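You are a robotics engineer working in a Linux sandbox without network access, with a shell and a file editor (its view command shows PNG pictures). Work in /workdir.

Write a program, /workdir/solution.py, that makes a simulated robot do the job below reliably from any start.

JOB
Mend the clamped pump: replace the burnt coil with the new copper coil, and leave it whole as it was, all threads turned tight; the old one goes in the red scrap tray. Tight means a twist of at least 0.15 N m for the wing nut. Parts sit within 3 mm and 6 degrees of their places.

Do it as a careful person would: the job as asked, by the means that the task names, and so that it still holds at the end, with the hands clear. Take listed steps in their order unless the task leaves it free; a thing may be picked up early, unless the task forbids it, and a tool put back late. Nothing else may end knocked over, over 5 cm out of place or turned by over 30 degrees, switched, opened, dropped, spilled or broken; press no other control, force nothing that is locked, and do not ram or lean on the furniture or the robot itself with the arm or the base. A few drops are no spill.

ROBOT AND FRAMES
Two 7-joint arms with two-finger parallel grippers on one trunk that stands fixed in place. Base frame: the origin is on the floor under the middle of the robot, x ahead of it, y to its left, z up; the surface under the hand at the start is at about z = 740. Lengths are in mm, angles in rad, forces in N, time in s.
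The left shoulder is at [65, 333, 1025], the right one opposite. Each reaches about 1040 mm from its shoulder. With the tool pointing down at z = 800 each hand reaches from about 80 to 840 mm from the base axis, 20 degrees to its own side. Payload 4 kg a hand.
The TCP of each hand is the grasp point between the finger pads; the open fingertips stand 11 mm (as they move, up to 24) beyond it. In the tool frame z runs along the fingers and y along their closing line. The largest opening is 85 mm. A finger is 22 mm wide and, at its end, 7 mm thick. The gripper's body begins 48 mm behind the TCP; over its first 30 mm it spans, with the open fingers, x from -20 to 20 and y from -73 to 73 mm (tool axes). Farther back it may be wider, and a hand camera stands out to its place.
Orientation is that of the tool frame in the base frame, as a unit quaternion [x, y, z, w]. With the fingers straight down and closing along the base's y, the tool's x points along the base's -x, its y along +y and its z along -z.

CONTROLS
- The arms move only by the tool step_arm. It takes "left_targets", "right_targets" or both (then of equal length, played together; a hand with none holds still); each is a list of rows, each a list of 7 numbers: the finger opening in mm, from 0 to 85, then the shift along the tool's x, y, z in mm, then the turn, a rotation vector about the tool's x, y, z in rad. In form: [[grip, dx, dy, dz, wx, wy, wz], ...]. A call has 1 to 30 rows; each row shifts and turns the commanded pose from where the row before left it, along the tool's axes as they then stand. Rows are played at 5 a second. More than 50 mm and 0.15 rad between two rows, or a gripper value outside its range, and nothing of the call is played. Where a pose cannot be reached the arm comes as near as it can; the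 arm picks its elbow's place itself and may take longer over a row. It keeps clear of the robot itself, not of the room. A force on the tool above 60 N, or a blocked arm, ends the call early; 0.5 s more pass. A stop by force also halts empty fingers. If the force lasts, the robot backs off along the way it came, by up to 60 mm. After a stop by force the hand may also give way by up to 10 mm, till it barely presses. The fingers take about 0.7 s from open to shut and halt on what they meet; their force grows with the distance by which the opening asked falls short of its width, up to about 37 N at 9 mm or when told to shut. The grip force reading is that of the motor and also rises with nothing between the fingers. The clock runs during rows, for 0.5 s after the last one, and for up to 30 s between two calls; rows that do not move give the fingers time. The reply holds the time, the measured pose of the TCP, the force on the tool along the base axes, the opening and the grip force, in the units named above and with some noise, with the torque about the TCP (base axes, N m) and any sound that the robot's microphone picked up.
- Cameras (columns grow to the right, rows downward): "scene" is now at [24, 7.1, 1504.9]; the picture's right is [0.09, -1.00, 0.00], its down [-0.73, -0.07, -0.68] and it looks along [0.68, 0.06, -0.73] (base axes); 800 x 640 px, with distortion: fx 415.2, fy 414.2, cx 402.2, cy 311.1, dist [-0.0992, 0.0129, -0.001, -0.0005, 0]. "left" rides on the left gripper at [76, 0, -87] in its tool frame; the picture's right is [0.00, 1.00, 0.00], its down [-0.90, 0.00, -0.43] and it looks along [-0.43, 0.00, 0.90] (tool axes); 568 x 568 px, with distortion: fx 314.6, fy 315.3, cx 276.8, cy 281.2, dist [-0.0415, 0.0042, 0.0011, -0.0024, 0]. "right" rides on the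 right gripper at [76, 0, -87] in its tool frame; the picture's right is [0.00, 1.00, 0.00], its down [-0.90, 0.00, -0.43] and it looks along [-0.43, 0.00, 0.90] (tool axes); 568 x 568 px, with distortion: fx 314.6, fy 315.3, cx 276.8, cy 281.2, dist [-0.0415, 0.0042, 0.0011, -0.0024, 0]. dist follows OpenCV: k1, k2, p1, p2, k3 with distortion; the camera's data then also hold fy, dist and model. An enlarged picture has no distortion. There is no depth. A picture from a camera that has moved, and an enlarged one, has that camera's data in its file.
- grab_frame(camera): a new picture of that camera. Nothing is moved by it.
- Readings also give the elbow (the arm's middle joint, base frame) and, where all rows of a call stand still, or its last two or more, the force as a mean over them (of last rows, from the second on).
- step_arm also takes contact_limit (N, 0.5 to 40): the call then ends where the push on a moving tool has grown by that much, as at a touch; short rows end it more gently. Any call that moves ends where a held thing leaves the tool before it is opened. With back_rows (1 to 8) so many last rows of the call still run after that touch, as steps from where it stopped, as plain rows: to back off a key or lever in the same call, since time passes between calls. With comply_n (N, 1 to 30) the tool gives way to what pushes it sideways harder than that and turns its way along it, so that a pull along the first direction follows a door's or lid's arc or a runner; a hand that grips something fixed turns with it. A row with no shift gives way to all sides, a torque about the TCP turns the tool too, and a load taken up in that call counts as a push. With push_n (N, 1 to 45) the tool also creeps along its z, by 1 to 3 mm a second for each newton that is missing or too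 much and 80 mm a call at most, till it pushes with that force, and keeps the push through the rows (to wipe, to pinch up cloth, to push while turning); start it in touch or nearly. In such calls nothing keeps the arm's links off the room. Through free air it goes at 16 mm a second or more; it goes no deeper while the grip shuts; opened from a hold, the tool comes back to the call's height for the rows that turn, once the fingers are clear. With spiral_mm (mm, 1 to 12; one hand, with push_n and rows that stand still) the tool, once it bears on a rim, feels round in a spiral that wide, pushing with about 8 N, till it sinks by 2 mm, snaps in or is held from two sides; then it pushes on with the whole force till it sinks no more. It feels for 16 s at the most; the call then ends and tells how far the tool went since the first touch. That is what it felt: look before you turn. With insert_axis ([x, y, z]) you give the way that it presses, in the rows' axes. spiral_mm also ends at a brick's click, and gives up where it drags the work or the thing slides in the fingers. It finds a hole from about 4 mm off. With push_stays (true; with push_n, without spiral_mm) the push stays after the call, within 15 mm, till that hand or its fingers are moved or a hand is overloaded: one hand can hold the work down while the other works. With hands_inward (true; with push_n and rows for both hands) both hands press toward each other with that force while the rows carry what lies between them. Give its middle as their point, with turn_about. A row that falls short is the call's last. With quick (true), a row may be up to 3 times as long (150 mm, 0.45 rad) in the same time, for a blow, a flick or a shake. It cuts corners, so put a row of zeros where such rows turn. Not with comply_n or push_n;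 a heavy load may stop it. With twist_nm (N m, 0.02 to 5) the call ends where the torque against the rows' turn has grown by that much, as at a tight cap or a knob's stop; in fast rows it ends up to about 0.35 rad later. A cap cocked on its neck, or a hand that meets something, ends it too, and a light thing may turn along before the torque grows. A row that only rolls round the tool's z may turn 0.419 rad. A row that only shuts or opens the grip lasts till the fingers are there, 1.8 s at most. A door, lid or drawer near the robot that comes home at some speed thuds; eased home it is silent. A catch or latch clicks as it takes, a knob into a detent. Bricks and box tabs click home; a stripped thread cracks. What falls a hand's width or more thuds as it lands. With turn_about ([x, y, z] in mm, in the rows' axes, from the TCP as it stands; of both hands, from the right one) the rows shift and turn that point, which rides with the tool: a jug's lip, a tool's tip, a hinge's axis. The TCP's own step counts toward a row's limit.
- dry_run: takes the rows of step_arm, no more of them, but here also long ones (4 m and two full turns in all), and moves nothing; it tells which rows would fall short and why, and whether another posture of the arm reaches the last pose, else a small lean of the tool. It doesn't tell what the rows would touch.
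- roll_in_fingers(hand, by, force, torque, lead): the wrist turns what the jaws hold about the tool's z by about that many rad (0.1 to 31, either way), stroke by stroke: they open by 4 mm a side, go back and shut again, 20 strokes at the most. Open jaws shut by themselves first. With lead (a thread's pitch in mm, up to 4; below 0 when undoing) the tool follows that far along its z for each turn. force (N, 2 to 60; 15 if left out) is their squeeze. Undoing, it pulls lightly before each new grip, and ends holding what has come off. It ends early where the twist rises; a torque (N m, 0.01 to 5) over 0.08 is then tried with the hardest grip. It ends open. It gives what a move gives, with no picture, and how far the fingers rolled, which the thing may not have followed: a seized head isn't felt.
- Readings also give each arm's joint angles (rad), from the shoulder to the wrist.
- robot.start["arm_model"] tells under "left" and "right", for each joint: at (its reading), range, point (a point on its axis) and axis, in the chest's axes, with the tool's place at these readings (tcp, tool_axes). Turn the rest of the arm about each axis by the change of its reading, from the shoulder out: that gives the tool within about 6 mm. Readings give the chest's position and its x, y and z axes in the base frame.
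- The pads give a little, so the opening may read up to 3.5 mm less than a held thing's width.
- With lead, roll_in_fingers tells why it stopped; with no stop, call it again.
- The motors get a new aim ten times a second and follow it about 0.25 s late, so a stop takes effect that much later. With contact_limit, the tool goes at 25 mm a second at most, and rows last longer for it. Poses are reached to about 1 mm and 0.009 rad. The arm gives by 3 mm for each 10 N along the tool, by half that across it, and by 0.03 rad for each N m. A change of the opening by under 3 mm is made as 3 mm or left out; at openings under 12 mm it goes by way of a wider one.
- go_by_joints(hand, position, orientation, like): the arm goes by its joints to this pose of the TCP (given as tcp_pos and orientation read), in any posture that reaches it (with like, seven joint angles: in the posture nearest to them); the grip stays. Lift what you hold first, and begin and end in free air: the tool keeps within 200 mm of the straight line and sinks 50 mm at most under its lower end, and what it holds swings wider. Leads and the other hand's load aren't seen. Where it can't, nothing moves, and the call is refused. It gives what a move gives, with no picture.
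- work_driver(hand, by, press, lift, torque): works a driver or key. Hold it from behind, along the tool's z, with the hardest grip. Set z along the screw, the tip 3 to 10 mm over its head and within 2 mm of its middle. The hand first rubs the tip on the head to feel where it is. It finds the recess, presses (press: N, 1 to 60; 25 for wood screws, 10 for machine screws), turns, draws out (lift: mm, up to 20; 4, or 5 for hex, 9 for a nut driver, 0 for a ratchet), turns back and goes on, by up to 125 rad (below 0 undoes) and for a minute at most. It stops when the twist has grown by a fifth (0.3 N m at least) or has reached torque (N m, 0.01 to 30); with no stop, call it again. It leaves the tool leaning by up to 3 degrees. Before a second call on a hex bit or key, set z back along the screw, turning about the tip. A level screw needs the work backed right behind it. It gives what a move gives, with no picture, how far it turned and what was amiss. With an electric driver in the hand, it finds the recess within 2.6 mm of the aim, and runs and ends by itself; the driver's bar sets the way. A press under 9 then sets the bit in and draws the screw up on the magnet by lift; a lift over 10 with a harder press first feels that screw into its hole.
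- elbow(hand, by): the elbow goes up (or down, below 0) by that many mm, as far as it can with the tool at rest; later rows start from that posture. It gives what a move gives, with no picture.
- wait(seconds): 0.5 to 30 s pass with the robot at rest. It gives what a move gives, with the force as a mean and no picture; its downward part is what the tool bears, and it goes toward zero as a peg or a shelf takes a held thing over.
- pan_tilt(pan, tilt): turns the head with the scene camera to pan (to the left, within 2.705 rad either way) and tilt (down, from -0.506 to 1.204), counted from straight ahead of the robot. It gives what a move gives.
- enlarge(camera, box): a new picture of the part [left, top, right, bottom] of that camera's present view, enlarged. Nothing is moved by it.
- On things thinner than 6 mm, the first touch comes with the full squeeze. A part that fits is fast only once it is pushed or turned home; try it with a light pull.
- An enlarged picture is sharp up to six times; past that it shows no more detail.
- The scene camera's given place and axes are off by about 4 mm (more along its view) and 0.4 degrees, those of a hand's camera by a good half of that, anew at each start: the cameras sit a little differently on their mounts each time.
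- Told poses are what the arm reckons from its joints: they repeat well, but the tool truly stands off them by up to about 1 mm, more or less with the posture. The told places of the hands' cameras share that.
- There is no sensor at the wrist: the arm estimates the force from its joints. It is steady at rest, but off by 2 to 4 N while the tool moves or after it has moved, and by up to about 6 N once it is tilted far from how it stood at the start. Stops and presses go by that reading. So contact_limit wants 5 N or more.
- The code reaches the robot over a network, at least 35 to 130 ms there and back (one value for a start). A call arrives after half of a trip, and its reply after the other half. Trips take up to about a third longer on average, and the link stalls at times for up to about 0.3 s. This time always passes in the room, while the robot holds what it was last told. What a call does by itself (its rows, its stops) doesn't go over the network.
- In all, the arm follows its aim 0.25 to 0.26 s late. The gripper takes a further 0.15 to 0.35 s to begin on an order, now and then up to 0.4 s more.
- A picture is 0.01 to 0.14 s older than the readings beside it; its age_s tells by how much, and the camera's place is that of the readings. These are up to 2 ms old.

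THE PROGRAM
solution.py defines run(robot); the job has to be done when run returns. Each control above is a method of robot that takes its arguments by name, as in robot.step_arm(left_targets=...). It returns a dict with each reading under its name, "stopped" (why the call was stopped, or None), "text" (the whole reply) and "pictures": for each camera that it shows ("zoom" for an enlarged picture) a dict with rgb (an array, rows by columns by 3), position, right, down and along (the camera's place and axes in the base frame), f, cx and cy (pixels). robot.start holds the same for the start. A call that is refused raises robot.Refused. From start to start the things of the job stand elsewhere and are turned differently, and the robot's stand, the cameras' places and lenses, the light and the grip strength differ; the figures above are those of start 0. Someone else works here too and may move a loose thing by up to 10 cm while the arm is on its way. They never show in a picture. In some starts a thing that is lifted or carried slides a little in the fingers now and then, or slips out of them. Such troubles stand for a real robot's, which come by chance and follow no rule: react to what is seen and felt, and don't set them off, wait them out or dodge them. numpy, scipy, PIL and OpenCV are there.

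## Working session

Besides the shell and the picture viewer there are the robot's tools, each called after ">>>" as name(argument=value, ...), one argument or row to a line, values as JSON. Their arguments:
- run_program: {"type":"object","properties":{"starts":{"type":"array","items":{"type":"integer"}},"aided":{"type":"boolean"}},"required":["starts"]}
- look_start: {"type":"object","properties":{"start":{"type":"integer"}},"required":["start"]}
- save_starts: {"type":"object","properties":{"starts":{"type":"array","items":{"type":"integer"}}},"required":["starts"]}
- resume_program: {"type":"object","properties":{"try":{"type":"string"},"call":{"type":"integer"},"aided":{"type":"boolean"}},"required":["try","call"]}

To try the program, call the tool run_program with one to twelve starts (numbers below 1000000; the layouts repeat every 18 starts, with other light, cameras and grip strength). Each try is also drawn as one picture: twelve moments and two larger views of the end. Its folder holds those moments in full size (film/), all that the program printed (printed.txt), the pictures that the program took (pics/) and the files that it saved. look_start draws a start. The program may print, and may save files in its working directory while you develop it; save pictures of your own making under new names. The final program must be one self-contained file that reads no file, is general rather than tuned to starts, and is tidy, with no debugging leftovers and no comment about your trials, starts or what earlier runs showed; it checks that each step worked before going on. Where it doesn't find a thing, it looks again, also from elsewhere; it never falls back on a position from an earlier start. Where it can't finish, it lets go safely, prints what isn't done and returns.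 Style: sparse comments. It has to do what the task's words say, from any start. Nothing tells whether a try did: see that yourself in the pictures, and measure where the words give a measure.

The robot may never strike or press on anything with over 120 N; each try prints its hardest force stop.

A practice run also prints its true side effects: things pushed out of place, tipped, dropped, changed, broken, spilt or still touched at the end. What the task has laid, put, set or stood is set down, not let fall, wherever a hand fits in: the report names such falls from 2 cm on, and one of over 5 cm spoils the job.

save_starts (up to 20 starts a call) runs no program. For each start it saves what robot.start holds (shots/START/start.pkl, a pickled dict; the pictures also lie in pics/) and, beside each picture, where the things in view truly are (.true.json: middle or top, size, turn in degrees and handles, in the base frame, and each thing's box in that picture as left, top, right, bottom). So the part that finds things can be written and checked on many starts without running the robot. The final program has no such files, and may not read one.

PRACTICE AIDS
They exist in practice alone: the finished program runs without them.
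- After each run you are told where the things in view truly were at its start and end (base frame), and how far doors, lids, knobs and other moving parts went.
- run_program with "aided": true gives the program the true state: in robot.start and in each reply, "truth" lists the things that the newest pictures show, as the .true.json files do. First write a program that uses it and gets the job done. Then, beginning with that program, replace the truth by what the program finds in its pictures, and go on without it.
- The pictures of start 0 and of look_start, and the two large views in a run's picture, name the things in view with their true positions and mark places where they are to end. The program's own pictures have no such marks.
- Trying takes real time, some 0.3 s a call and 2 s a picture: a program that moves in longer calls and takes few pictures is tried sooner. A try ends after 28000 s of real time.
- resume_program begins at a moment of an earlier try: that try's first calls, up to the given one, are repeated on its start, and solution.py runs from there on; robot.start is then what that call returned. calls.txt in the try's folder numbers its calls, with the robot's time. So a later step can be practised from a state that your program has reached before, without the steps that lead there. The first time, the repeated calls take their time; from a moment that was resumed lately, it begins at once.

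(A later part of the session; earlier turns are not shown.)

View /tmp/m1.png

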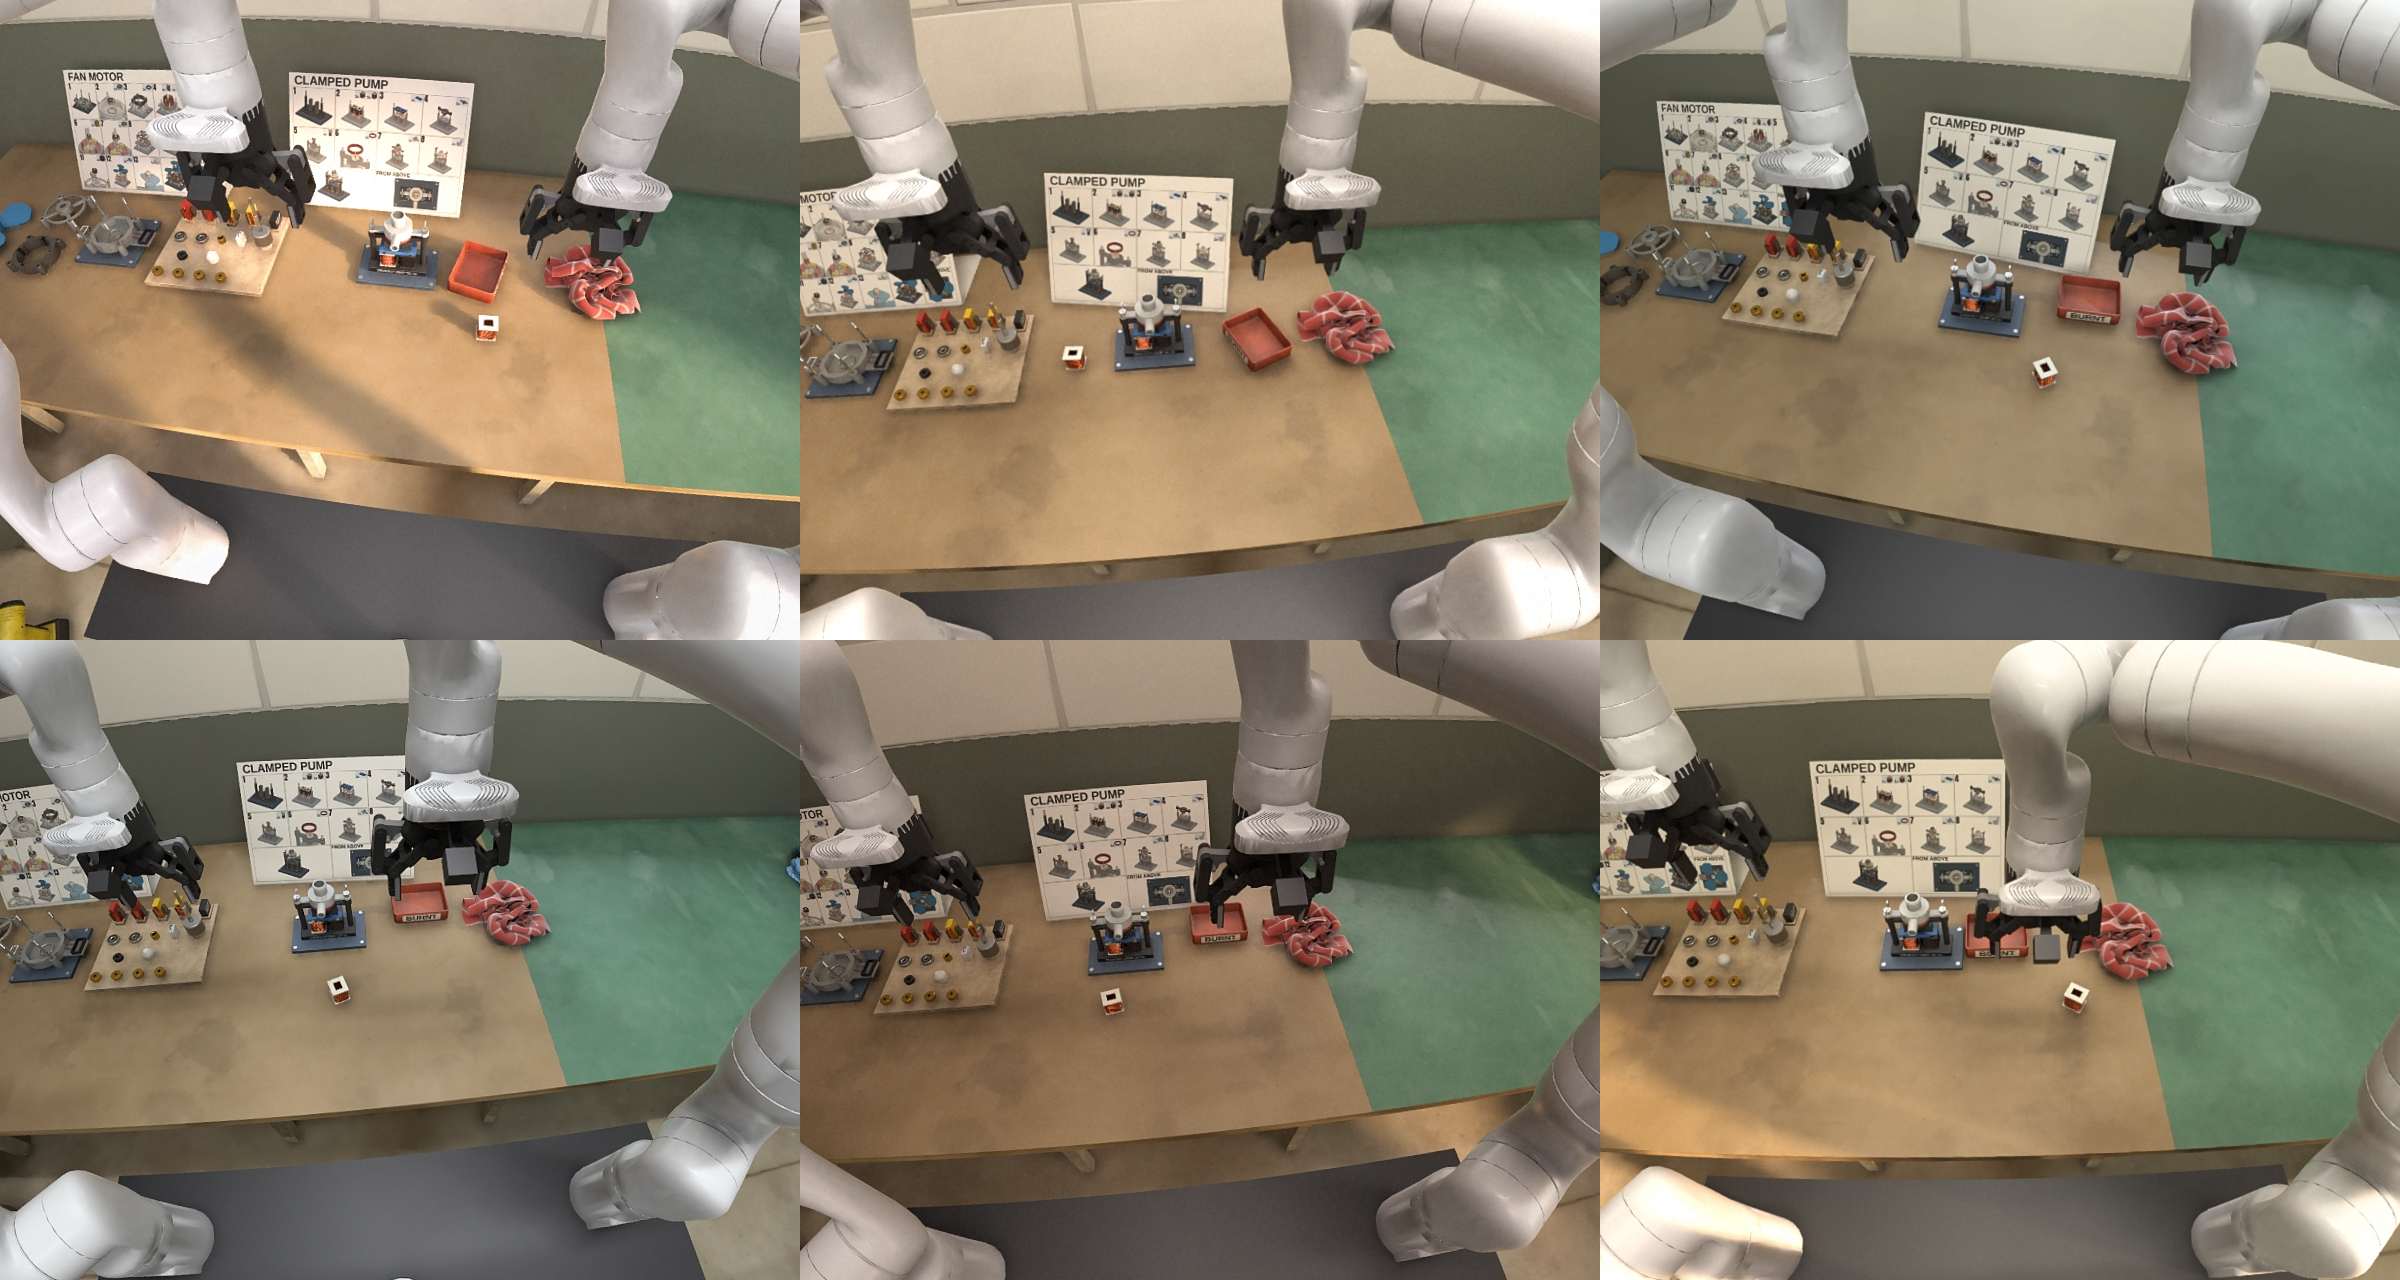

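View /tmp/m2.png

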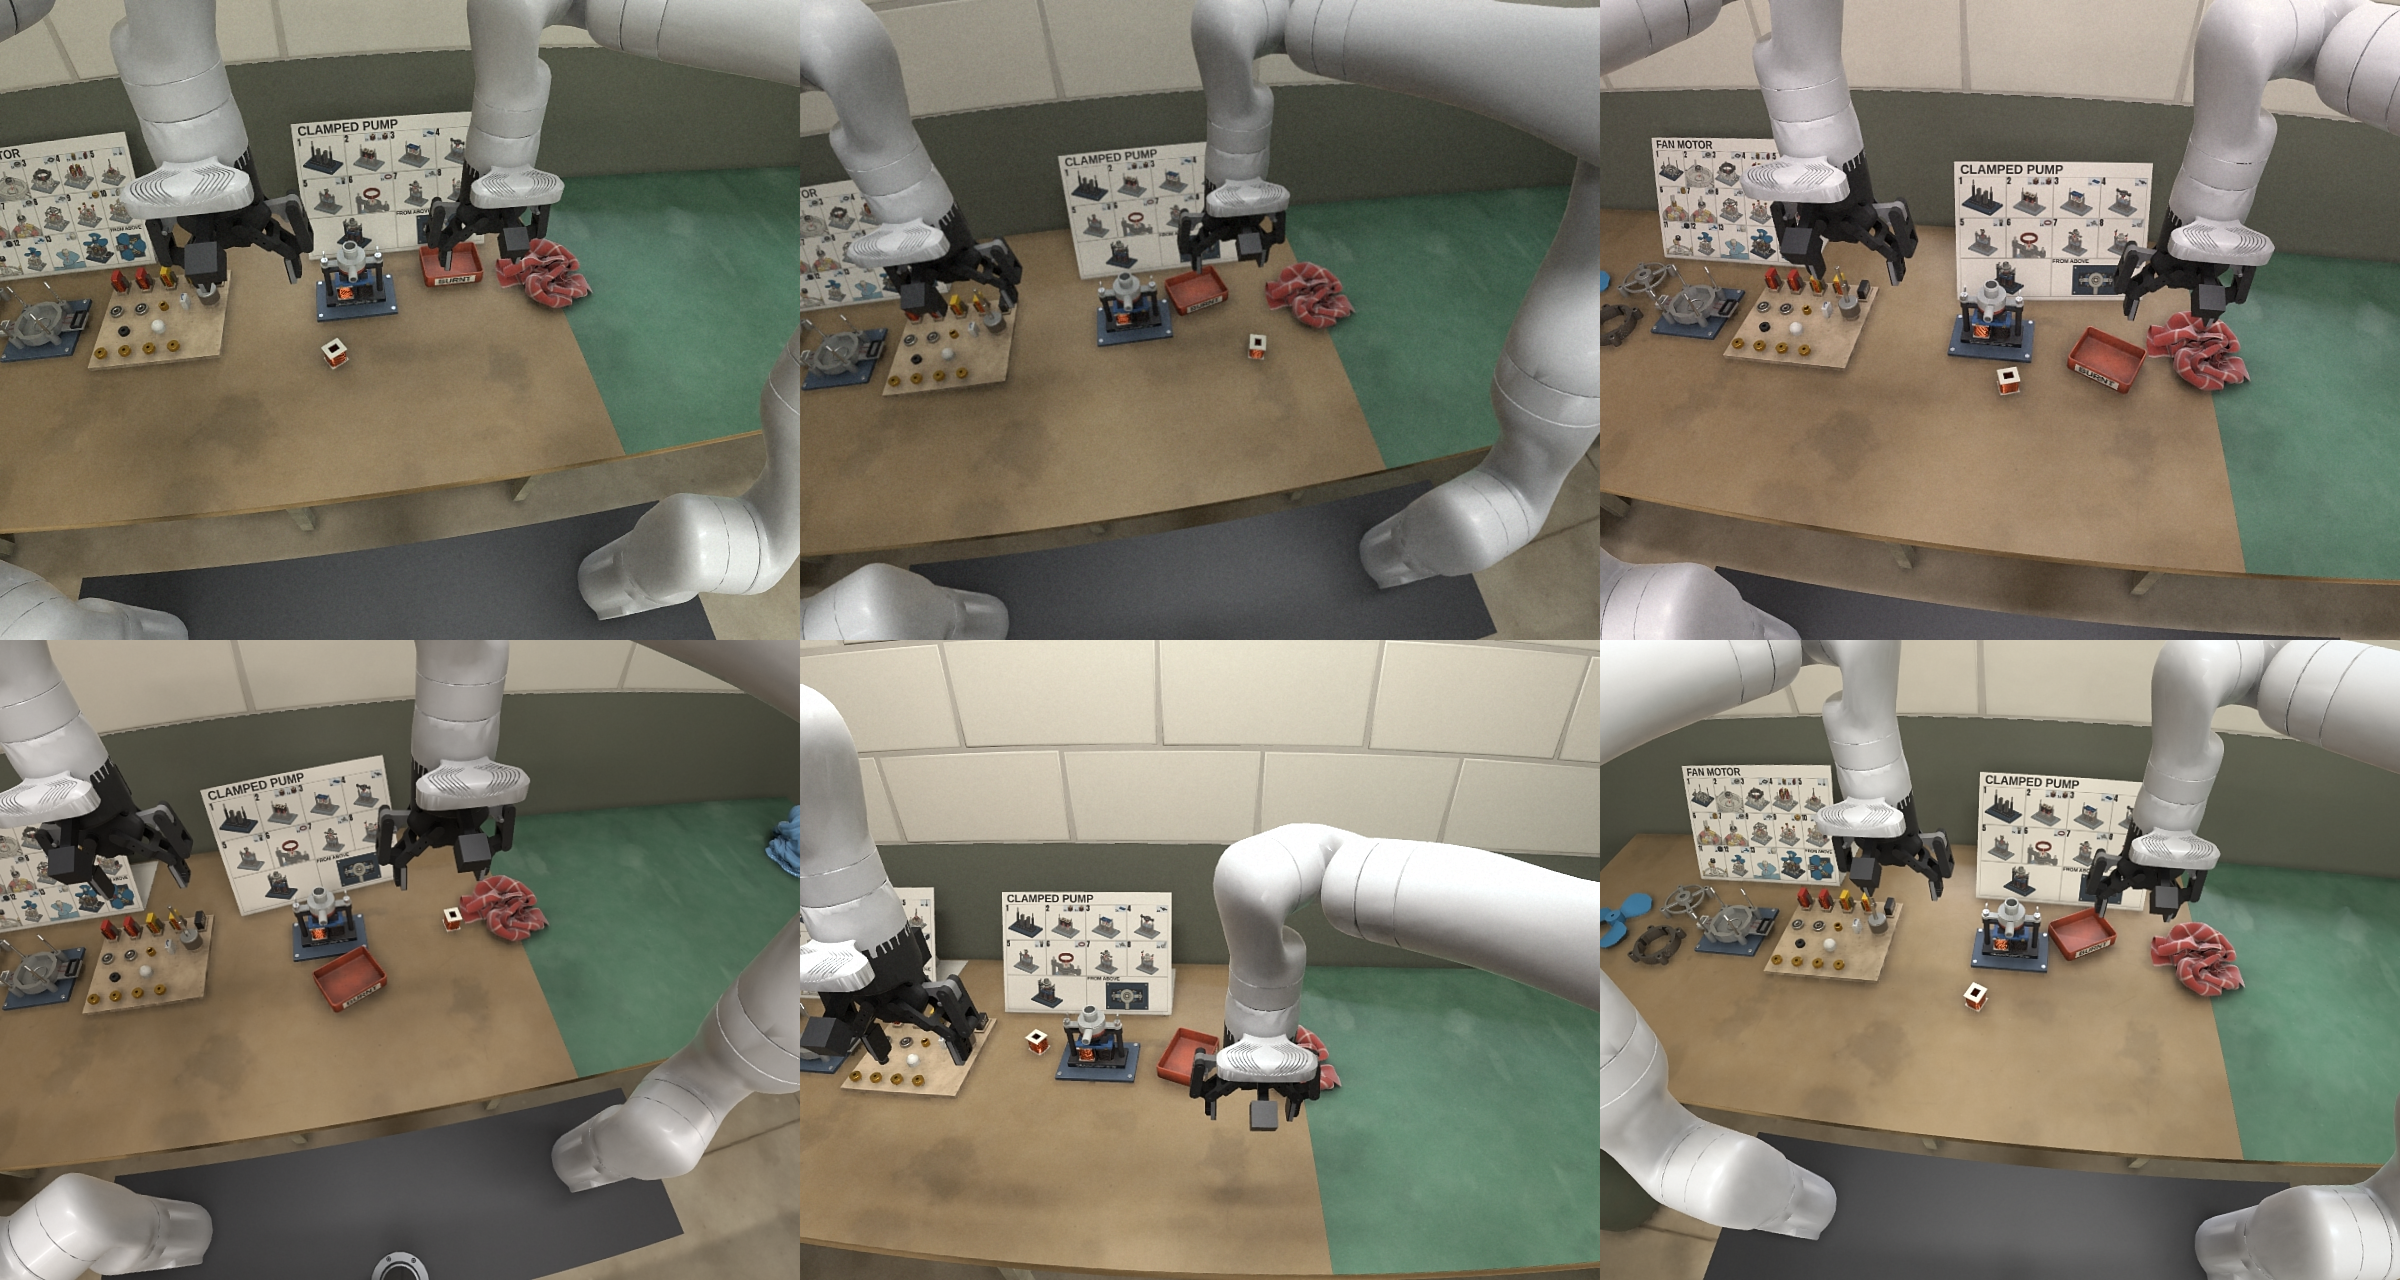

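```bash
mkdir -p /workdir/dev; cd /workdir; cat > dev/base.py <<'EOF'
import numpy as np, cv2, json, pickle
from scipy.spatial.transform import Rotation as Rot

def down(yaw=0.0, pitch=0.0):
    R0 = np.diag([-1.0, 1.0, -1.0])
    return Rot.from_euler('z', yaw).as_matrix() @ Rot.from_euler('y', pitch).as_matrix() @ R0

class Arm:
    def __init__(s, robot, side):
        s.r, s.side = robot, side
        s.take(robot.start)
        s.grip = 85.0
    def take(s, rep):
        s.rep = rep
        s.p = np.array(rep[s.side + '_tcp_pos'], float)
        s.R = Rot.from_quat(rep[s.side + '_orientation']).as_matrix()
        s.w = rep[s.side + '_grip_width']
        s.f = np.array(rep[s.side + '_ft_force'], float)
        return rep
    def rows(s, p, R, grip, step=45.0, astep=0.14):
        p = np.array(p, float)
        rv = Rot.from_matrix(s.R.T @ R).as_rotvec()
        n = int(max(1, np.ceil(np.linalg.norm(p - s.p) / step), np.ceil(np.linalg.norm(rv) / astep)))
        out = []
        Rc = s.R
        for i in range(n):
            d = Rc.T @ (p - s.p) / n
            out.append([float(grip)] + d.tolist() + (rv / n).tolist())
            Rc = Rc @ Rot.from_rotvec(rv / n).as_matrix()
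        return out
    def play(s, rows, **kw):
        for i in range(0, len(rows), 30):
            rep = s.take(s.r.step_arm(**{s.side + '_targets': rows[i:i + 30]}, **kw))
            if rep['stopped']:
                print('STOP', rep['stopped'])
                break
        return rep
    def go(s, p=None, R=None, grip=None, step=45.0, astep=0.14, **kw):
        if grip is not None: s.grip = grip
        return s.play(s.rows(s.p if p is None else p, s.R if R is None else R, s.grip, step, astep), **kw)

def save(name, pic):
    cv2.imwrite(name + '.png', pic['rgb'][..., ::-1])
    json.dump({k: (np.asarray(v).tolist()) for k, v in pic.items() if k != 'rgb'}, open(name + '.json', 'w'))
EOF
cat > dev/e1.py <<'EOF'
def run(robot):
    L = Arm(robot, 'left'); Rr = Arm(robot, 'right')
    T = robot.start['truth']
    print(T)
    P = np.array([668., 100., 740.])
    Rr.go([350, -350, 1100])
    def shot(n, box=None):
        rep = robot.grab_frame(camera='left')
        save(n, rep['pictures']['left'])
        if box:
            rep = robot.enlarge(camera='left', box=box)
            save(n + 'z', rep['pictures']['zoom'])
    rep = L.go([P[0] - 30, P[1], 1000], down()); print(rep['text'], rep['pictures'].keys())
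    shot('a', [170, 170, 390, 390])
    def view(n, yaw, pitch, dist, tgt, box=[150, 150, 410, 410]):
        R = down(yaw, pitch)
        al = R @ np.array([-0.431, 0, 0.902])
        cam = np.array(tgt) - al * dist
        p = cam - R @ np.array([76, 0, -87.])
        rep = L.go(p, R); print(n, p, L.p, rep['stopped'])
        shot(n, box)
    view('b', 0, -0.5, 260, P + [0, 0, 75])
    view('c', 0, -0.9, 260, P + [0, 0, 75])
    view('card', 0, -0.7, 380, P + [200, -60, 130], [60, 100, 500, 440])
    L.go([P[0] - 100, P[1], 1050], down())
    view('d', -0.8, -0.6, 260, P + [0, 0, 75])
    view('e', -1.57, -0.6, 260, P + [0, 0, 75])
    L.go([P[0] - 50, P[1]+100, 1050], down(-1))
    view('f', 0, 0.445, 260, P + [0, 0, 75])
EOF
cat dev/base.py dev/e1.py > solution.py
```

```text
(no output)
```

>>> run_program(
  starts=[9],
  aided=true,
)

```text
start 9: the program ran to its end; ended at 21 s after 24 calls; force stops 0; side effects: none; picture: runs/002_start9/film.png
truly, at the start (base frame, mm): copper coil middle [668.0, 121.0, 783.0], turned -90.0 degrees; new copper coil middle [493.0, 77.0, 759.0], turned -71.0 degrees; terminal bridge middle [668.0, 100.0, 807.0], turned -90.0 degrees; rotor housing middle [668.0, 100.0, 833.0], turned -90.0 degrees; seal ring middle [668.0, 100.0, 848.0], turned -90.0 degrees; volute cover middle [654.0, 100.0, 875.0], turned -90.0 degrees; wing nut middle [668.0, 153.0, 867.0], turned -90.0 degrees; wing nut middle [668.0, 47.0, 867.0], turned -90.0 degrees; burnt coil middle [668.0, 79.0, 783.0], turned -90.0 degrees; red scrap tray top [728.0, -120.0, 744.0], turned -90.0 degrees; thumb nut middle [576.0, 473.0, 759.0], turned -90.0 degrees; rotor middle [688.0, 410.0, 824.0], turned -90.0 degrees; thumb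 nut middle [576.0, 523.0, 759.0], turned -90.0 degrees; spinner cap middle [631.0, 515.0, 763.0], turned -90.0 degrees; link plug middle [688.0, 465.0, 766.0], turned -90.0 degrees
truly, at the end (base frame, mm): copper coil middle [668.0, 121.0, 783.0], turned -90.0 degrees; new copper coil middle [493.0, 77.0, 759.0], turned -71.0 degrees; terminal bridge middle [668.0, 100.0, 807.0], turned -90.0 degrees; rotor housing middle [668.0, 100.0, 833.0], turned -90.0 degrees; pump impeller middle [668.0, 100.0, 840.0], turned -90.0 degrees; seal ring middle [668.0, 100.0, 848.0], turned -90.0 degrees; volute cover middle [654.0, 100.0, 875.0], turned -90.0 degrees; wing nut middle [668.0, 153.0, 867.0], turned -90.0 degrees; wing nut middle [668.0, 47.0, 867.0], turned -90.0 degrees; burnt coil middle [668.0, 79.0, 783.0], turned -90.0 degrees; red scrap tray top [728.0, -120.0, 744.0], turned -90.0 degrees; pump leaflet middle [936.0, 84.0, 873.0], turned -93.0 degrees; rotor middle [688.0, 410.0, 824.0], turned -90.0 degrees; red scrap tray middle [728.0, -120.0, 757.0], turned -90.0 degrees; fan capacitor middle [756.0, 403.0, 767.0], turned -90.0 degrees; parts board middle [668.0, 515.0, 751.0], turned -90.0 degrees
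': -90.0, 'tilt': 0, 'foot_top_z': [852.0, 898.0]}, {'name': 'wing nut', 'centre': [668.0, 153.0, 867.0], 'size': [14.0, 31.0, 18.0], 'yaw': -90.0, 'tilt': 0, 'foot_top_z': [858.0, 876.0]}, {'name': 'wing nut', 'centre': [668.0, 47.0, 867.0], 'size': [14.0, 31.0, 18.0], 'yaw': -90.0, 'tilt': 0, 'foot_top_z': [858.0, 876.0]}, {'name': 'burnt coil', 'centre': [668.0, 79.0, 783.0], 'size': [34.0, 38.0, 38.0], 'yaw': -90.0, 'tilt': 0, 'foot_top_z': [764.0, 802.0]}, {'name': 'red scrap tray', 'top': [728.0, -120.0, 744.0], 'size': [120.0, 90.0], 'yaw': -90.0}, {'name': 'thumb nut', 'centre': [576.0, 473.0, 759.0], 'size': [23.0, 23.0, 15.0], 'yaw': -90.0, 'tilt': 0, 'foot_top_z': [752.0, 767.0]}, {'name': 'rotor', 'centre': [688.0, 410.0, 824.0], 'size': [42.0, 42.0, 142.0], 'yaw': -90.0, 'tilt': 0, 'foot_top_z': [753.0, 894.0]}, {'name': 'thumb nut', 'centre': [576.0, 523.0, 759.0], 'size': [23.0, 23.0, 15.0], 'yaw': -90.0, 'tilt': 0, 'foot_top_z': [752.0, 767.0]}, {'name': 'spinner cap', 'centre': [631.0, 515.0, 763.0], 'size': [26.0, 26.0, 23.0], 'yaw': -90.0, 'tilt': 0, 'foot_top_z': [752.0, 775.0]}, {'name': 'link plug', 'centre': [688.0, 465.0, 766.0], 'size': [12.0, 24.0, 28.0], 'yaw': -90.0, 'tilt': 0, 'foot_top_z': [752.0, 780.0]}]
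time_s: 5.0
left_tcp_pos: [637.8, 100.1, 999.3]
left_orientation: [0.001, 1.0, 0.002, -0.003]
left_ft_force: [-1.2, 2.1, 1.0]
left_moment: [-0.35, -0.34, -0.12]
left_grip_width: 85.1
left_finger_force: 0.0
left_joint angles: [0.112, 0.962, -0.944, 0.726, 0.731, 1.686, 2.461]
left_elbow: [401.0, 299.9, 1269.9]
right_tcp_pos: [350.1, -349.9, 1100.0]
right_orientation: [0.0, 1.0, 0.0, 0.0]
right_ft_force: [-0.5, 0.3, 0.4]
right_moment: [-0.06, -0.1, 0.11]
right_grip_width: 85.1
right_finger_force: 0.0
right_joint angles: [1.061, -0.148, 0.991, 1.759, 0.126, 1.464, 3.054]
right_elbow: [39.0, -384.0, 1442.0]
left joints allow a turn about the tool's z of: [0.698, -5.934]
chest position: [0.1, 0.1, 1024.8]
chest axes: [[1.0, -0.0001, 0.0], [0.0001, 1.0, 0.0], [0.0, 0.0, 1.0]]
head pan, tilt: [-0.094, 0.916] dict_keys([])
b [565.62951736 100.         927.17289461] [566.1  99.6 927.4] None
c [530.02835884 100.         878.45313416] [529.8  99.9 878.9] None
card [ 636.09703711   40.         1009.06660923] [ 636.1   40.4 1008.5] None
d [589.23196977 181.10260099 916.39250232] [588.9 182.  916. ] None
e [667.90996917 213.0576241  916.39250232] [610.2 190.1 916.8] None
f [698.95300591 100.         963.67543652] [668.2 132.8 962.2] None
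```

```bash
cd /workdir; ls runs/002_start9 runs/002_start9/*/; cat runs/002_start9/calls.txt; tail -c 100 runs/002_start9/printed.txt; python3 -c "
from PIL import Image
print(Image.open('runs/002_start9/az.png').size)"
```

```text
runs/002_start9:
a.json
a.png
az.json
az.png
b.json
b.png
bz.json
bz.png
c.json
c.png
calls.txt
card.json
card.png
cardz.json
cardz.png
cz.json
cz.png
d.json
d.png
dz.json
dz.png
e.json
e.png
ez.json
ez.png
f.json
f.png
film
film.png
fz.json
fz.png
pics
printed.txt
solution.py

runs/002_start9/film/:
00_0s.png
01_0s.png
02_5s.png
03_5s.png
04_5s.png
05_11s.png
06_11s.png
07_17s.png
08_17s.png
09_17s.png
10_21s.png
11_21s.png

runs/002_start9/pics/:
000_left.json
000_left.png
000_right.json
000_right.png
000_scene.json
000_scene.png
004_left.json
004_left.png
005_zoom.json
005_zoom.png
007_left.json
007_left.png
008_zoom.json
008_zoom.png
010_left.json
010_left.png
011_zoom.json
011_zoom.png
014_left.json
014_left.png
015_zoom.json
015_zoom.png
018_left.json
018_left.png
019_zoom.json
019_zoom.png
022_left.json
022_left.png
023_zoom.json
023_zoom.png
026_left.json
026_left.png
027_zoom.json
027_zoom.png
1 3.1 s step_arm
2 5.0 s step_arm
3 5.1 s grab_frame
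4 5.2 s enlarge
5 7.0 s step_arm
6 7.0 s grab_frame
7 7.1 s enlarge
8 9.0 s step_arm
9 9.1 s grab_frame
10 9.2 s enlarge
11 11.2 s step_arm
12 11.3 s grab_frame
13 11.4 s enlarge
14 13.0 s step_arm
15 15.3 s step_arm
16 15.4 s grab_frame
17 15.5 s enlarge
18 17.1 s step_arm
19 17.1 s grab_frame
20 17.3 s enlarge
21 18.6 s step_arm
22 21.1 s step_arm
23 21.1 s grab_frame
24 21.2 s enlarge
50232] [610.2 190.1 916.8] None
f [698.95300591 100.         963.67543652] [668.2 132.8 962.2] None
(568, 568)
```

View /workdir/runs/002_start9/film.png

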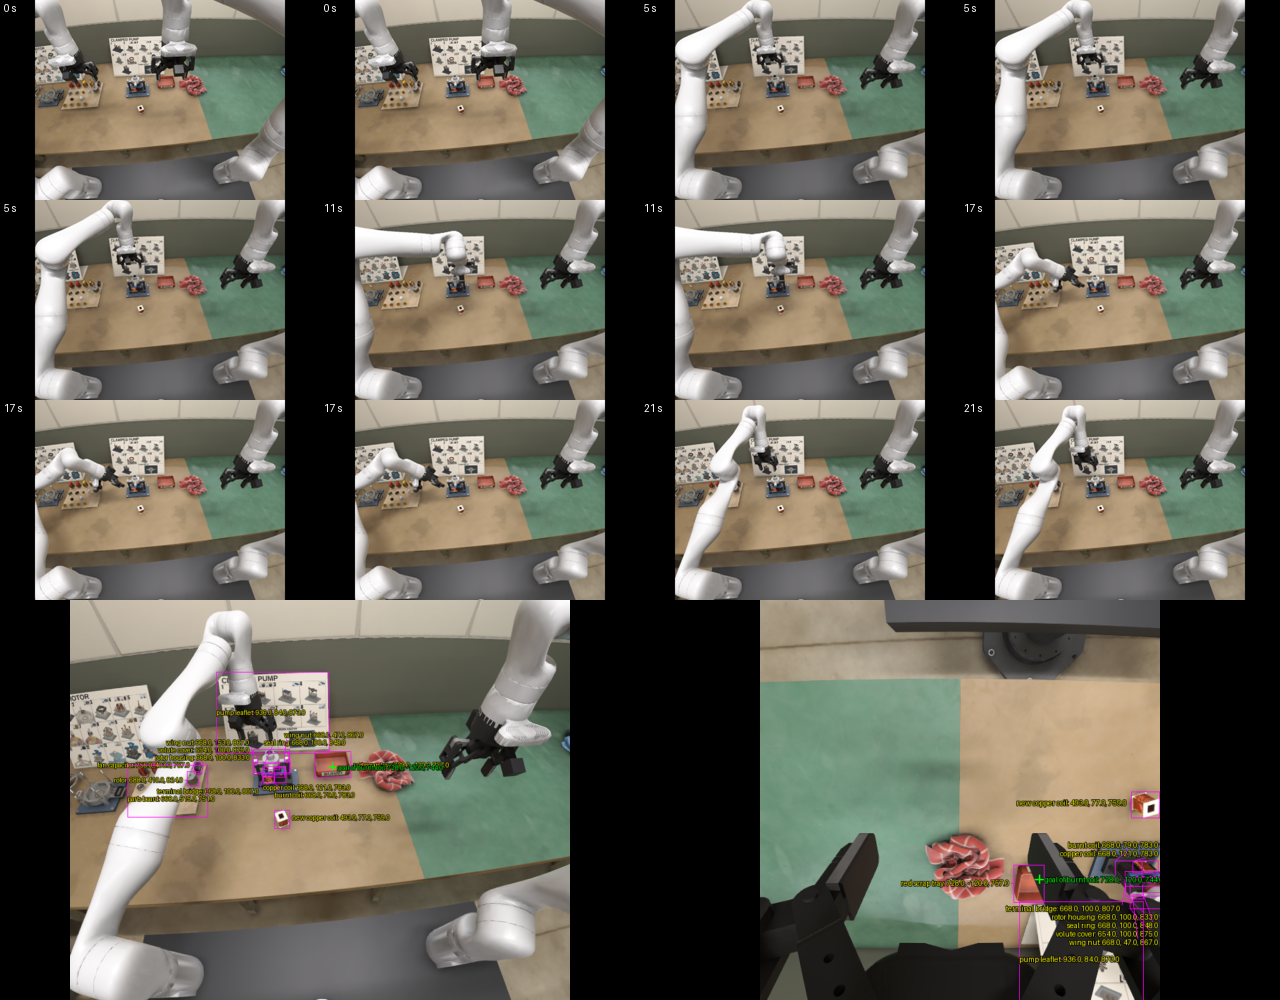

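```bash
cd /workdir; cat > dev/mont.py <<'EOF'
import sys
from PIL import Image, ImageDraw
def mont(files, out='/tmp/m.png', cols=3, rot=0, size=None):
    ims=[Image.open(f).convert('RGB').rotate(rot,expand=True) for f in files]
    if size: ims=[i.resize((size,int(size*i.height/i.width)),Image.LANCZOS) for i in ims]
    w=max(i.width for i in ims);h=max(i.height for i in ims)
    W=Image.new('RGB',(w*min(cols,len(ims)),h*((len(ims)+cols-1)//cols)))
    for k,i in enumerate(ims):
        ImageDraw.Draw(i).text((3,3),'/'.join(files[k].split('/')[-2:]),fill=(255,255,0))
        W.paste(i,((k%cols)*w,(k//cols)*h))
    W.save(out)
if __name__=='__main__':
    import argparse
    a=argparse.ArgumentParser();a.add_argument('f',nargs='+');a.add_argument('-o',default='/tmp/m.png');a.add_argument('-c',type=int,default=3);a.add_argument('-r',type=int,default=0);a.add_argument('-s',type=int,default=None)
    a=a.parse_args();mont(a.f,a.o,a.c,a.r,a.s)
EOF
cd runs/002_start9; python3 ../../dev/mont.py az.png bz.png cz.png dz.png ez.png fz.png -r 180; python3 ../../dev/mont.py cardz.png -r 180 -s 1300 -o /tmp/m2.png; cat az.json
```

```text
{"position": [561.5, 99.8, 1087.0], "right": [0.0023, 1.0, 0.0023], "down": [0.9041, -0.003, 0.4272], "along": [0.4272, 0.001, -0.9042], "f": 803.1, "cx": 274.6, "cy": 287.4, "age_s": 0.122}
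```

View /tmp/m.png

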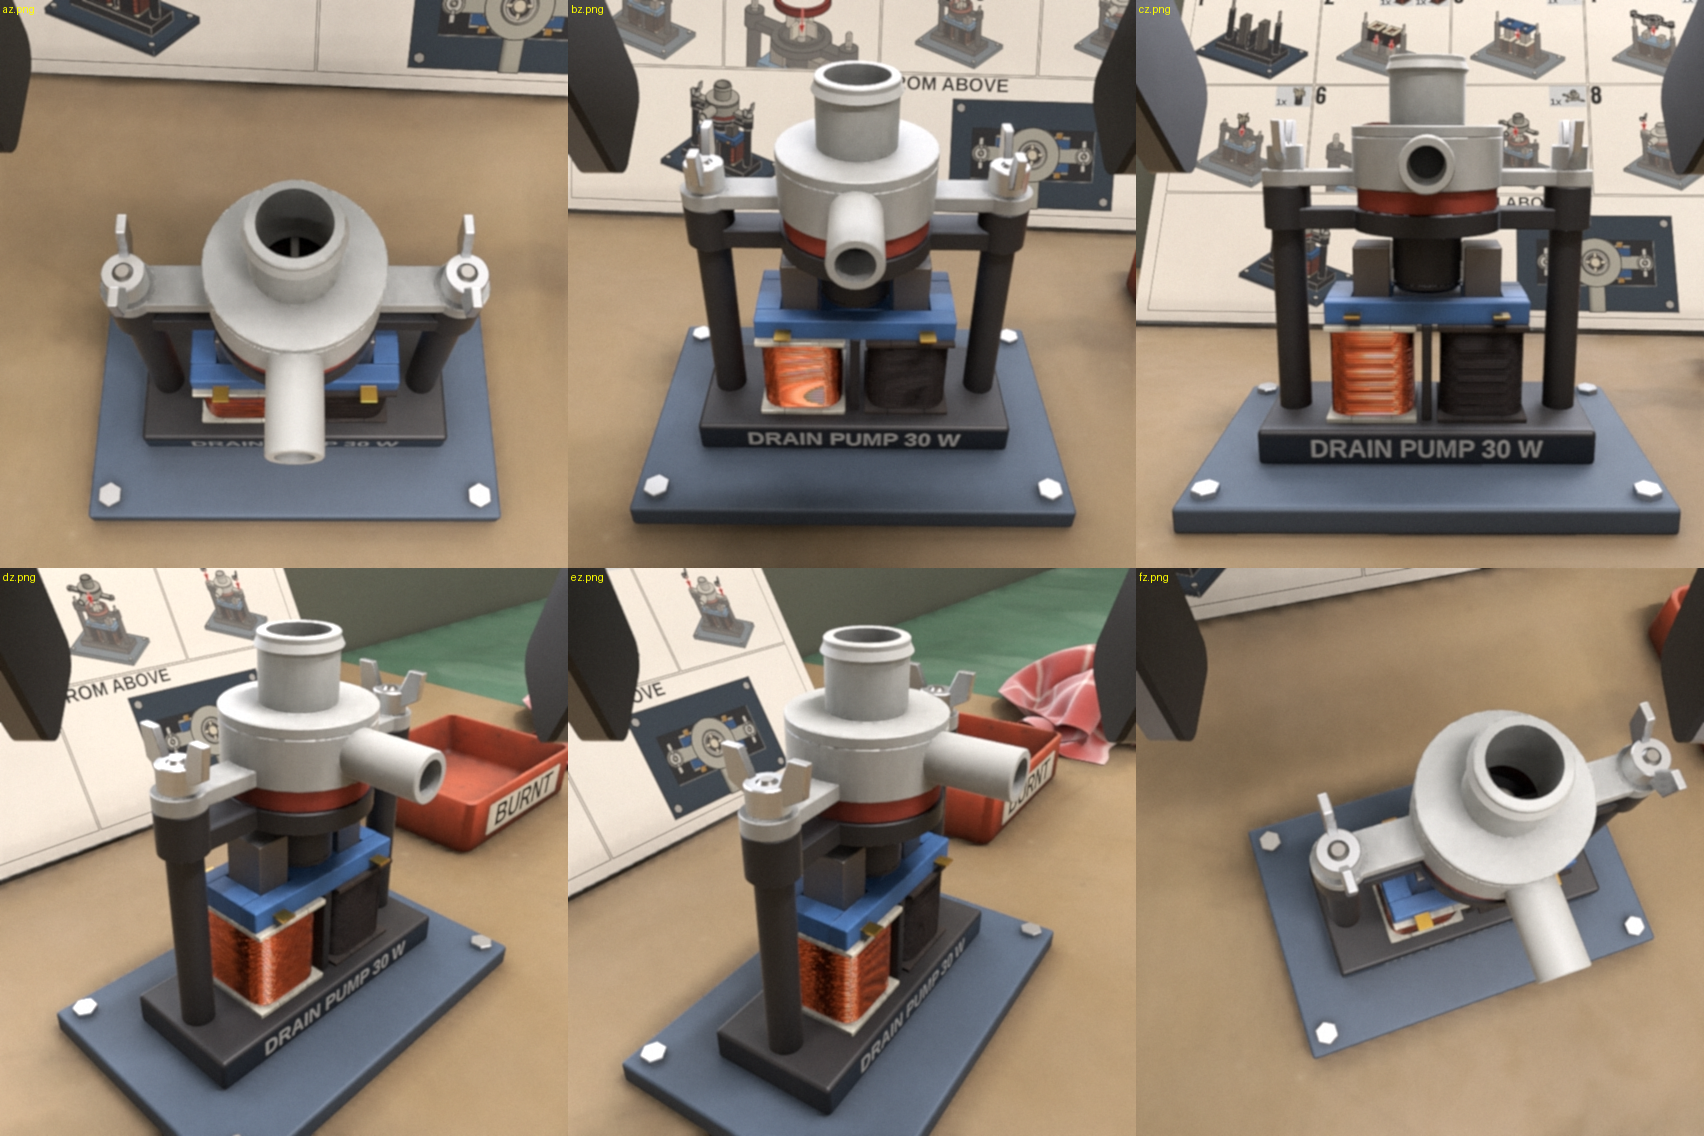

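View /tmp/m2.png

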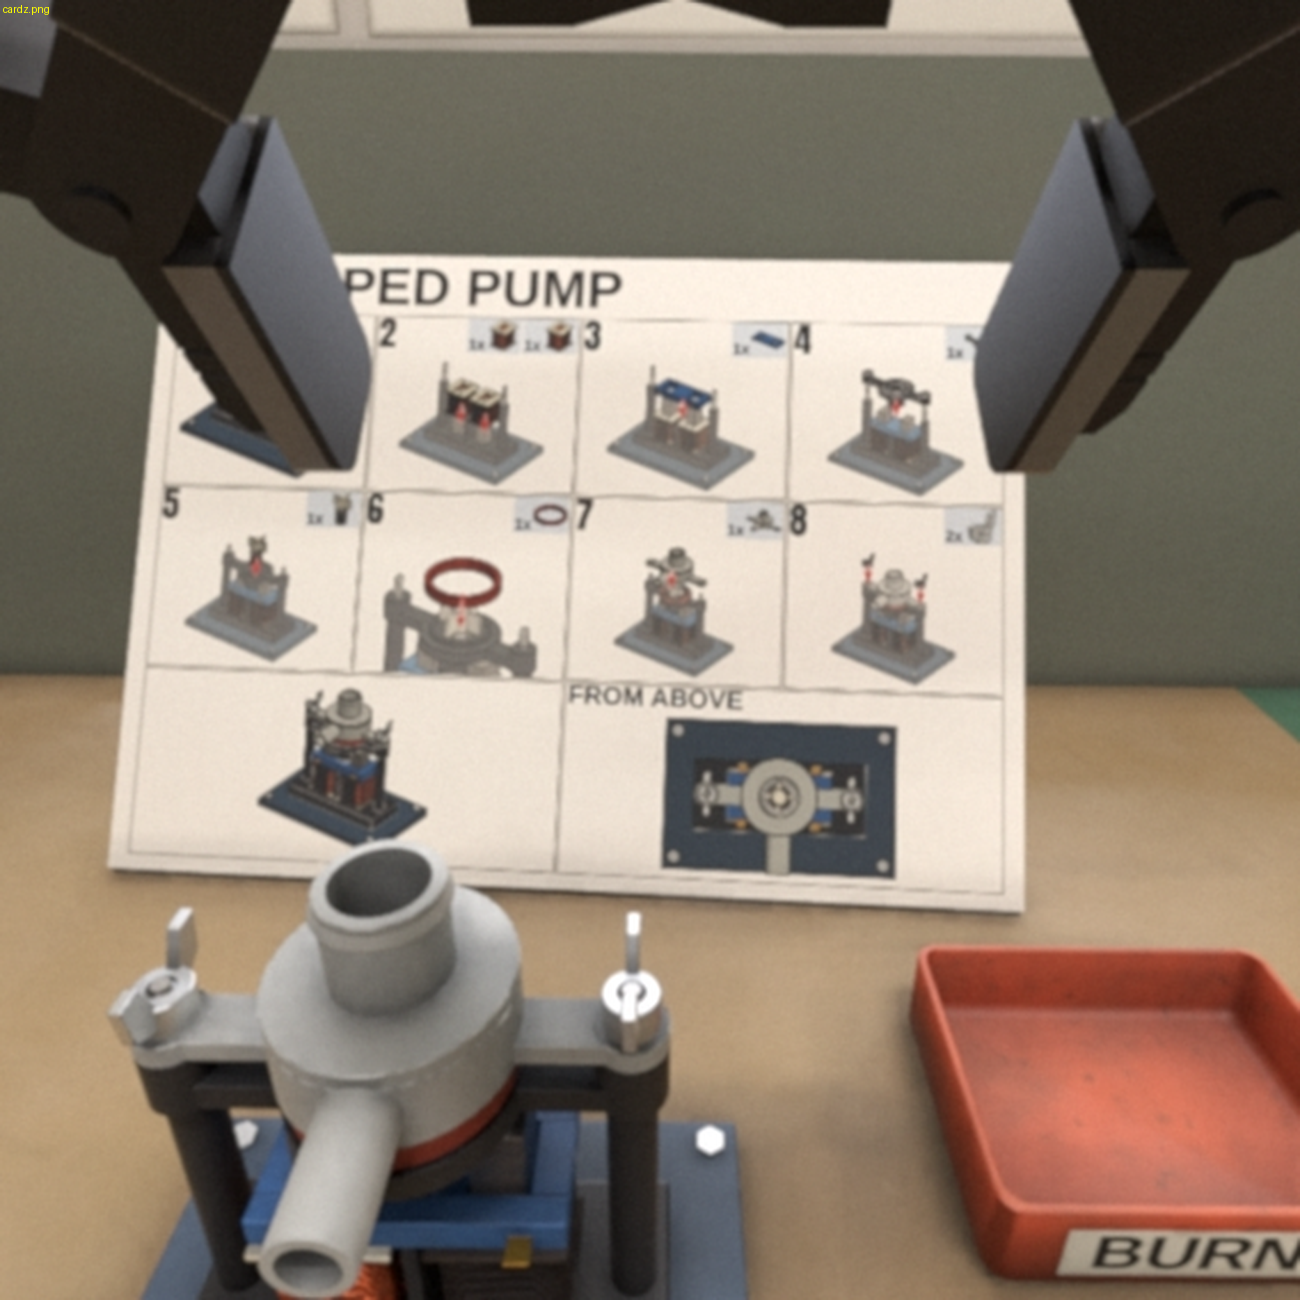

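```bash
cd /workdir; cat > dev/geo.py <<'EOF'
import json, numpy as np, cv2
def load(n):
    d=json.load(open(n+'.json'))
    d={k:(np.array(v) if isinstance(v,list) else v) for k,v in d.items()}
    d['rgb']=cv2.imread(n+'.png')[...,::-1].copy()
    return d
def ray(c,u,v,flip=True):
    if flip: u=c['rgb'].shape[1]-1-u; v=c['rgb'].shape[0]-1-v
    return c['along']+c['right']*(u-c['cx'])/c['f']+c['down']*(v-c['cy'])/c['f']
def onp(c,u,v,ax,val,O=np.zeros(3)):
    d=ray(c,u,v); t=(val+O[ax]-c['position'][ax])/d[ax]
    return np.round(c['position']+t*d-O,1)
def tri(obs,O=np.zeros(3)):
    A=np.zeros((3,3));b=np.zeros(3)
    for c,u,v in obs:
        d=ray(c,u,v);d/=np.linalg.norm(d);M=np.eye(3)-np.outer(d,d);A+=M;b+=M@c['position']
    return np.round(np.linalg.solve(A,b)-O,1)
EOF
cd runs/002_start9; python3 -c "
import sys; sys.path.insert(0,'../../dev')
from geo import *
a,b,c,d,e,f=[load(n+'z') for n in 'abcdef']
O=np.array([668,100,740.])
print('boltL',tri([(a,110,494),(b,656-568,485),(c,1205-1136,487),(d,229,1135-568),(e,653-568,1052-568)][:3],O))
print('boltR',tri([(a,479,495),(b,1050-568,489),(c,1647-1136,489),(d,481,941-568),(e,1030-568,929-568)],O))
print('boltBL',tri([(b,702-568,332),(c,1268-1136,388),(d,84,1006-568),(e,653-568,1052-568)],O))
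print('plate front top L',tri([(a,90,517),(b,631-568,511),(c,1173-1136,507)],O))
print('plate front top R',tri([(a,500,518),(b,1076-568,514),(c,1681-1136,509),(d,504,950-568)],O))
print('base front top L',tri([(a,143,436),(b,700-568,426),(c,1259-1136,431),(d,225,1067-568)],O))
print('base front top R',tri([(a,446,437),(b,1008-568,428),(c,1595-1136,434),(d,428,917-568)],O))
print('stud L',tri([(a,123,271),(f,1338-1136,850-568),(e,767-568,781-568)],O))
print('stud R',tri([(a,466,271),(f,1651-1136,756-568)],O))
for n,u,v in [('postL l',1280,400),('postL r',1311,400),('ear bot',1265,228),('ear top',1263,186),('lug top',1263,172),('hubtop',1268,150),('wingtop',1277,121),('cover body top',1352,129),('cover bot',1355,186),('ring bot',1357,205),('flange bot',1357,226),('inlet top',1388,61),('inlet',1391,100),('can',1394,280),('arm top',1330,209),('arm bot',1330,226)]:
    print(n,onp(c,u-1136,v,0,0,O))
"

```

```text
boltL [-45.6  75.6  12.9]
boltR [-47.2 -75.   12.4]
boltBL [43.2 74.8 13.4]
plate front top L [-54.6  83.3  10.5]
plate front top R [-55.1 -83.5   8.6]
base front top L [-25.9  61.2  23.8]
base front top R [-25.5 -61.8  22.3]
stud L [ -0.4  51.1 126.2]
stud R [ -1.7 -51.9 130. ]
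postL l [ 0.  59.8 25.2]
postL r [ 0.  47.3 25.1]
ear bot [ 0.  61.6 95.1]
ear top [  0.   61.4 110.9]
lug top [  0.   61.1 116.1]
hubtop [  0.   58.7 124.1]
wingtop [  0.   54.8 134.5]
cover body top [  0.   27.5 131.5]
cover bot [  0.   27.  110.7]
ring bot [  0.   26.5 103.6]
flange bot [ 0.  26.7 95.6]
inlet top [  0.   13.8 155.2]
inlet [  0.   13.  141.7]
can [ 0.  13.1 74.5]
arm top [  0.   36.7 102.2]
arm bot [ 0.  36.9 95.7]
```

```bash
cd /workdir; cat > dev/e2.py <<'EOF'
def tr(rep, *names):
    return [(t['name'], t.get('centre'), t.get('yaw'), t.get('tilt')) for t in rep['truth'] if t['name'] in names]
def run(robot):
    np.set_printoptions(precision=2, suppress=True, linewidth=200)
    L = Arm(robot, 'left'); Rr = Arm(robot, 'right')
    P = np.array([668., 100., 740.])
    Rr.go([350, -350, 1100])
    def shot(n, box=None):
        if box:
            rep = robot.enlarge(camera='left', box=box)
            save(n, rep['pictures']['zoom'])
        else:
            rep = robot.grab_frame(camera='left')
            save(n, rep['pictures']['left'])
        return rep
    def st(n, rep):
        print(n, rep['time_s'], L.p, np.degrees(Rot.from_matrix(L.R @ down().T).as_euler('ZYX')), 'w', L.w, rep['left_finger_force'], 'F', L.f, 'M', rep['left_moment'], 'j', rep['left_joint angles'], rep['stopped'], tr(rep, 'wing nut'))
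    rep = L.take(robot.go_by_joints(hand='left', position=[560, 153, 1000], orientation=Rot.from_matrix(down(np.pi/2)).as_quat().tolist(), like=[0.3, 0.7, 0, 1.1, 0, 1.3, 1.2]))
    print(rep['text'])
    N = P + [0, 53, 0]
    st('a', L.go([N[0], N[1] + 30, 960], down(np.pi/2)))
    for i in range(3):
        st('zero', L.play([[85, 0, 0, 0, 0, 0, 0]]))
    for i in range(3):
        st('small', L.play([[85, 0.3, 0, 0, 0, 0, 0]]))
    shot('s0')
    st('b', L.go([N[0], N[1], 925], down(np.pi/2)))
    shot('s1'); shot('s1z', [200, 200, 360, 360])
    st('c', L.go([N[0], N[1], 925], down(np.pi), grip=20))
    st('c', L.go([N[0], N[1], 925], down(np.pi), grip=20))
    shot('s2'); shot('s2z', [200, 200, 360, 360])
    st('d', L.go([N[0], N[1], 891.5], down(np.pi), step=10))
    shot('s3'); shot('s3z', [200, 230, 360, 390])
    st('close', L.go(grip=0))
    shot('s4z', [200, 230, 360, 390])
    rep = L.play([[0, 0, 0, 0, 0, 0, -0.1]] * 5); st('turn', rep); print(rep['text'])
    rep = L.play([[0, 0, 0, 0, 0, 0, -0.1]] * 10); st('turn', rep)
    st('x', shot('s5z', [200, 230, 360, 390]))
EOF
cat dev/base.py dev/e2.py > solution.py
```

```text
(no output)
```

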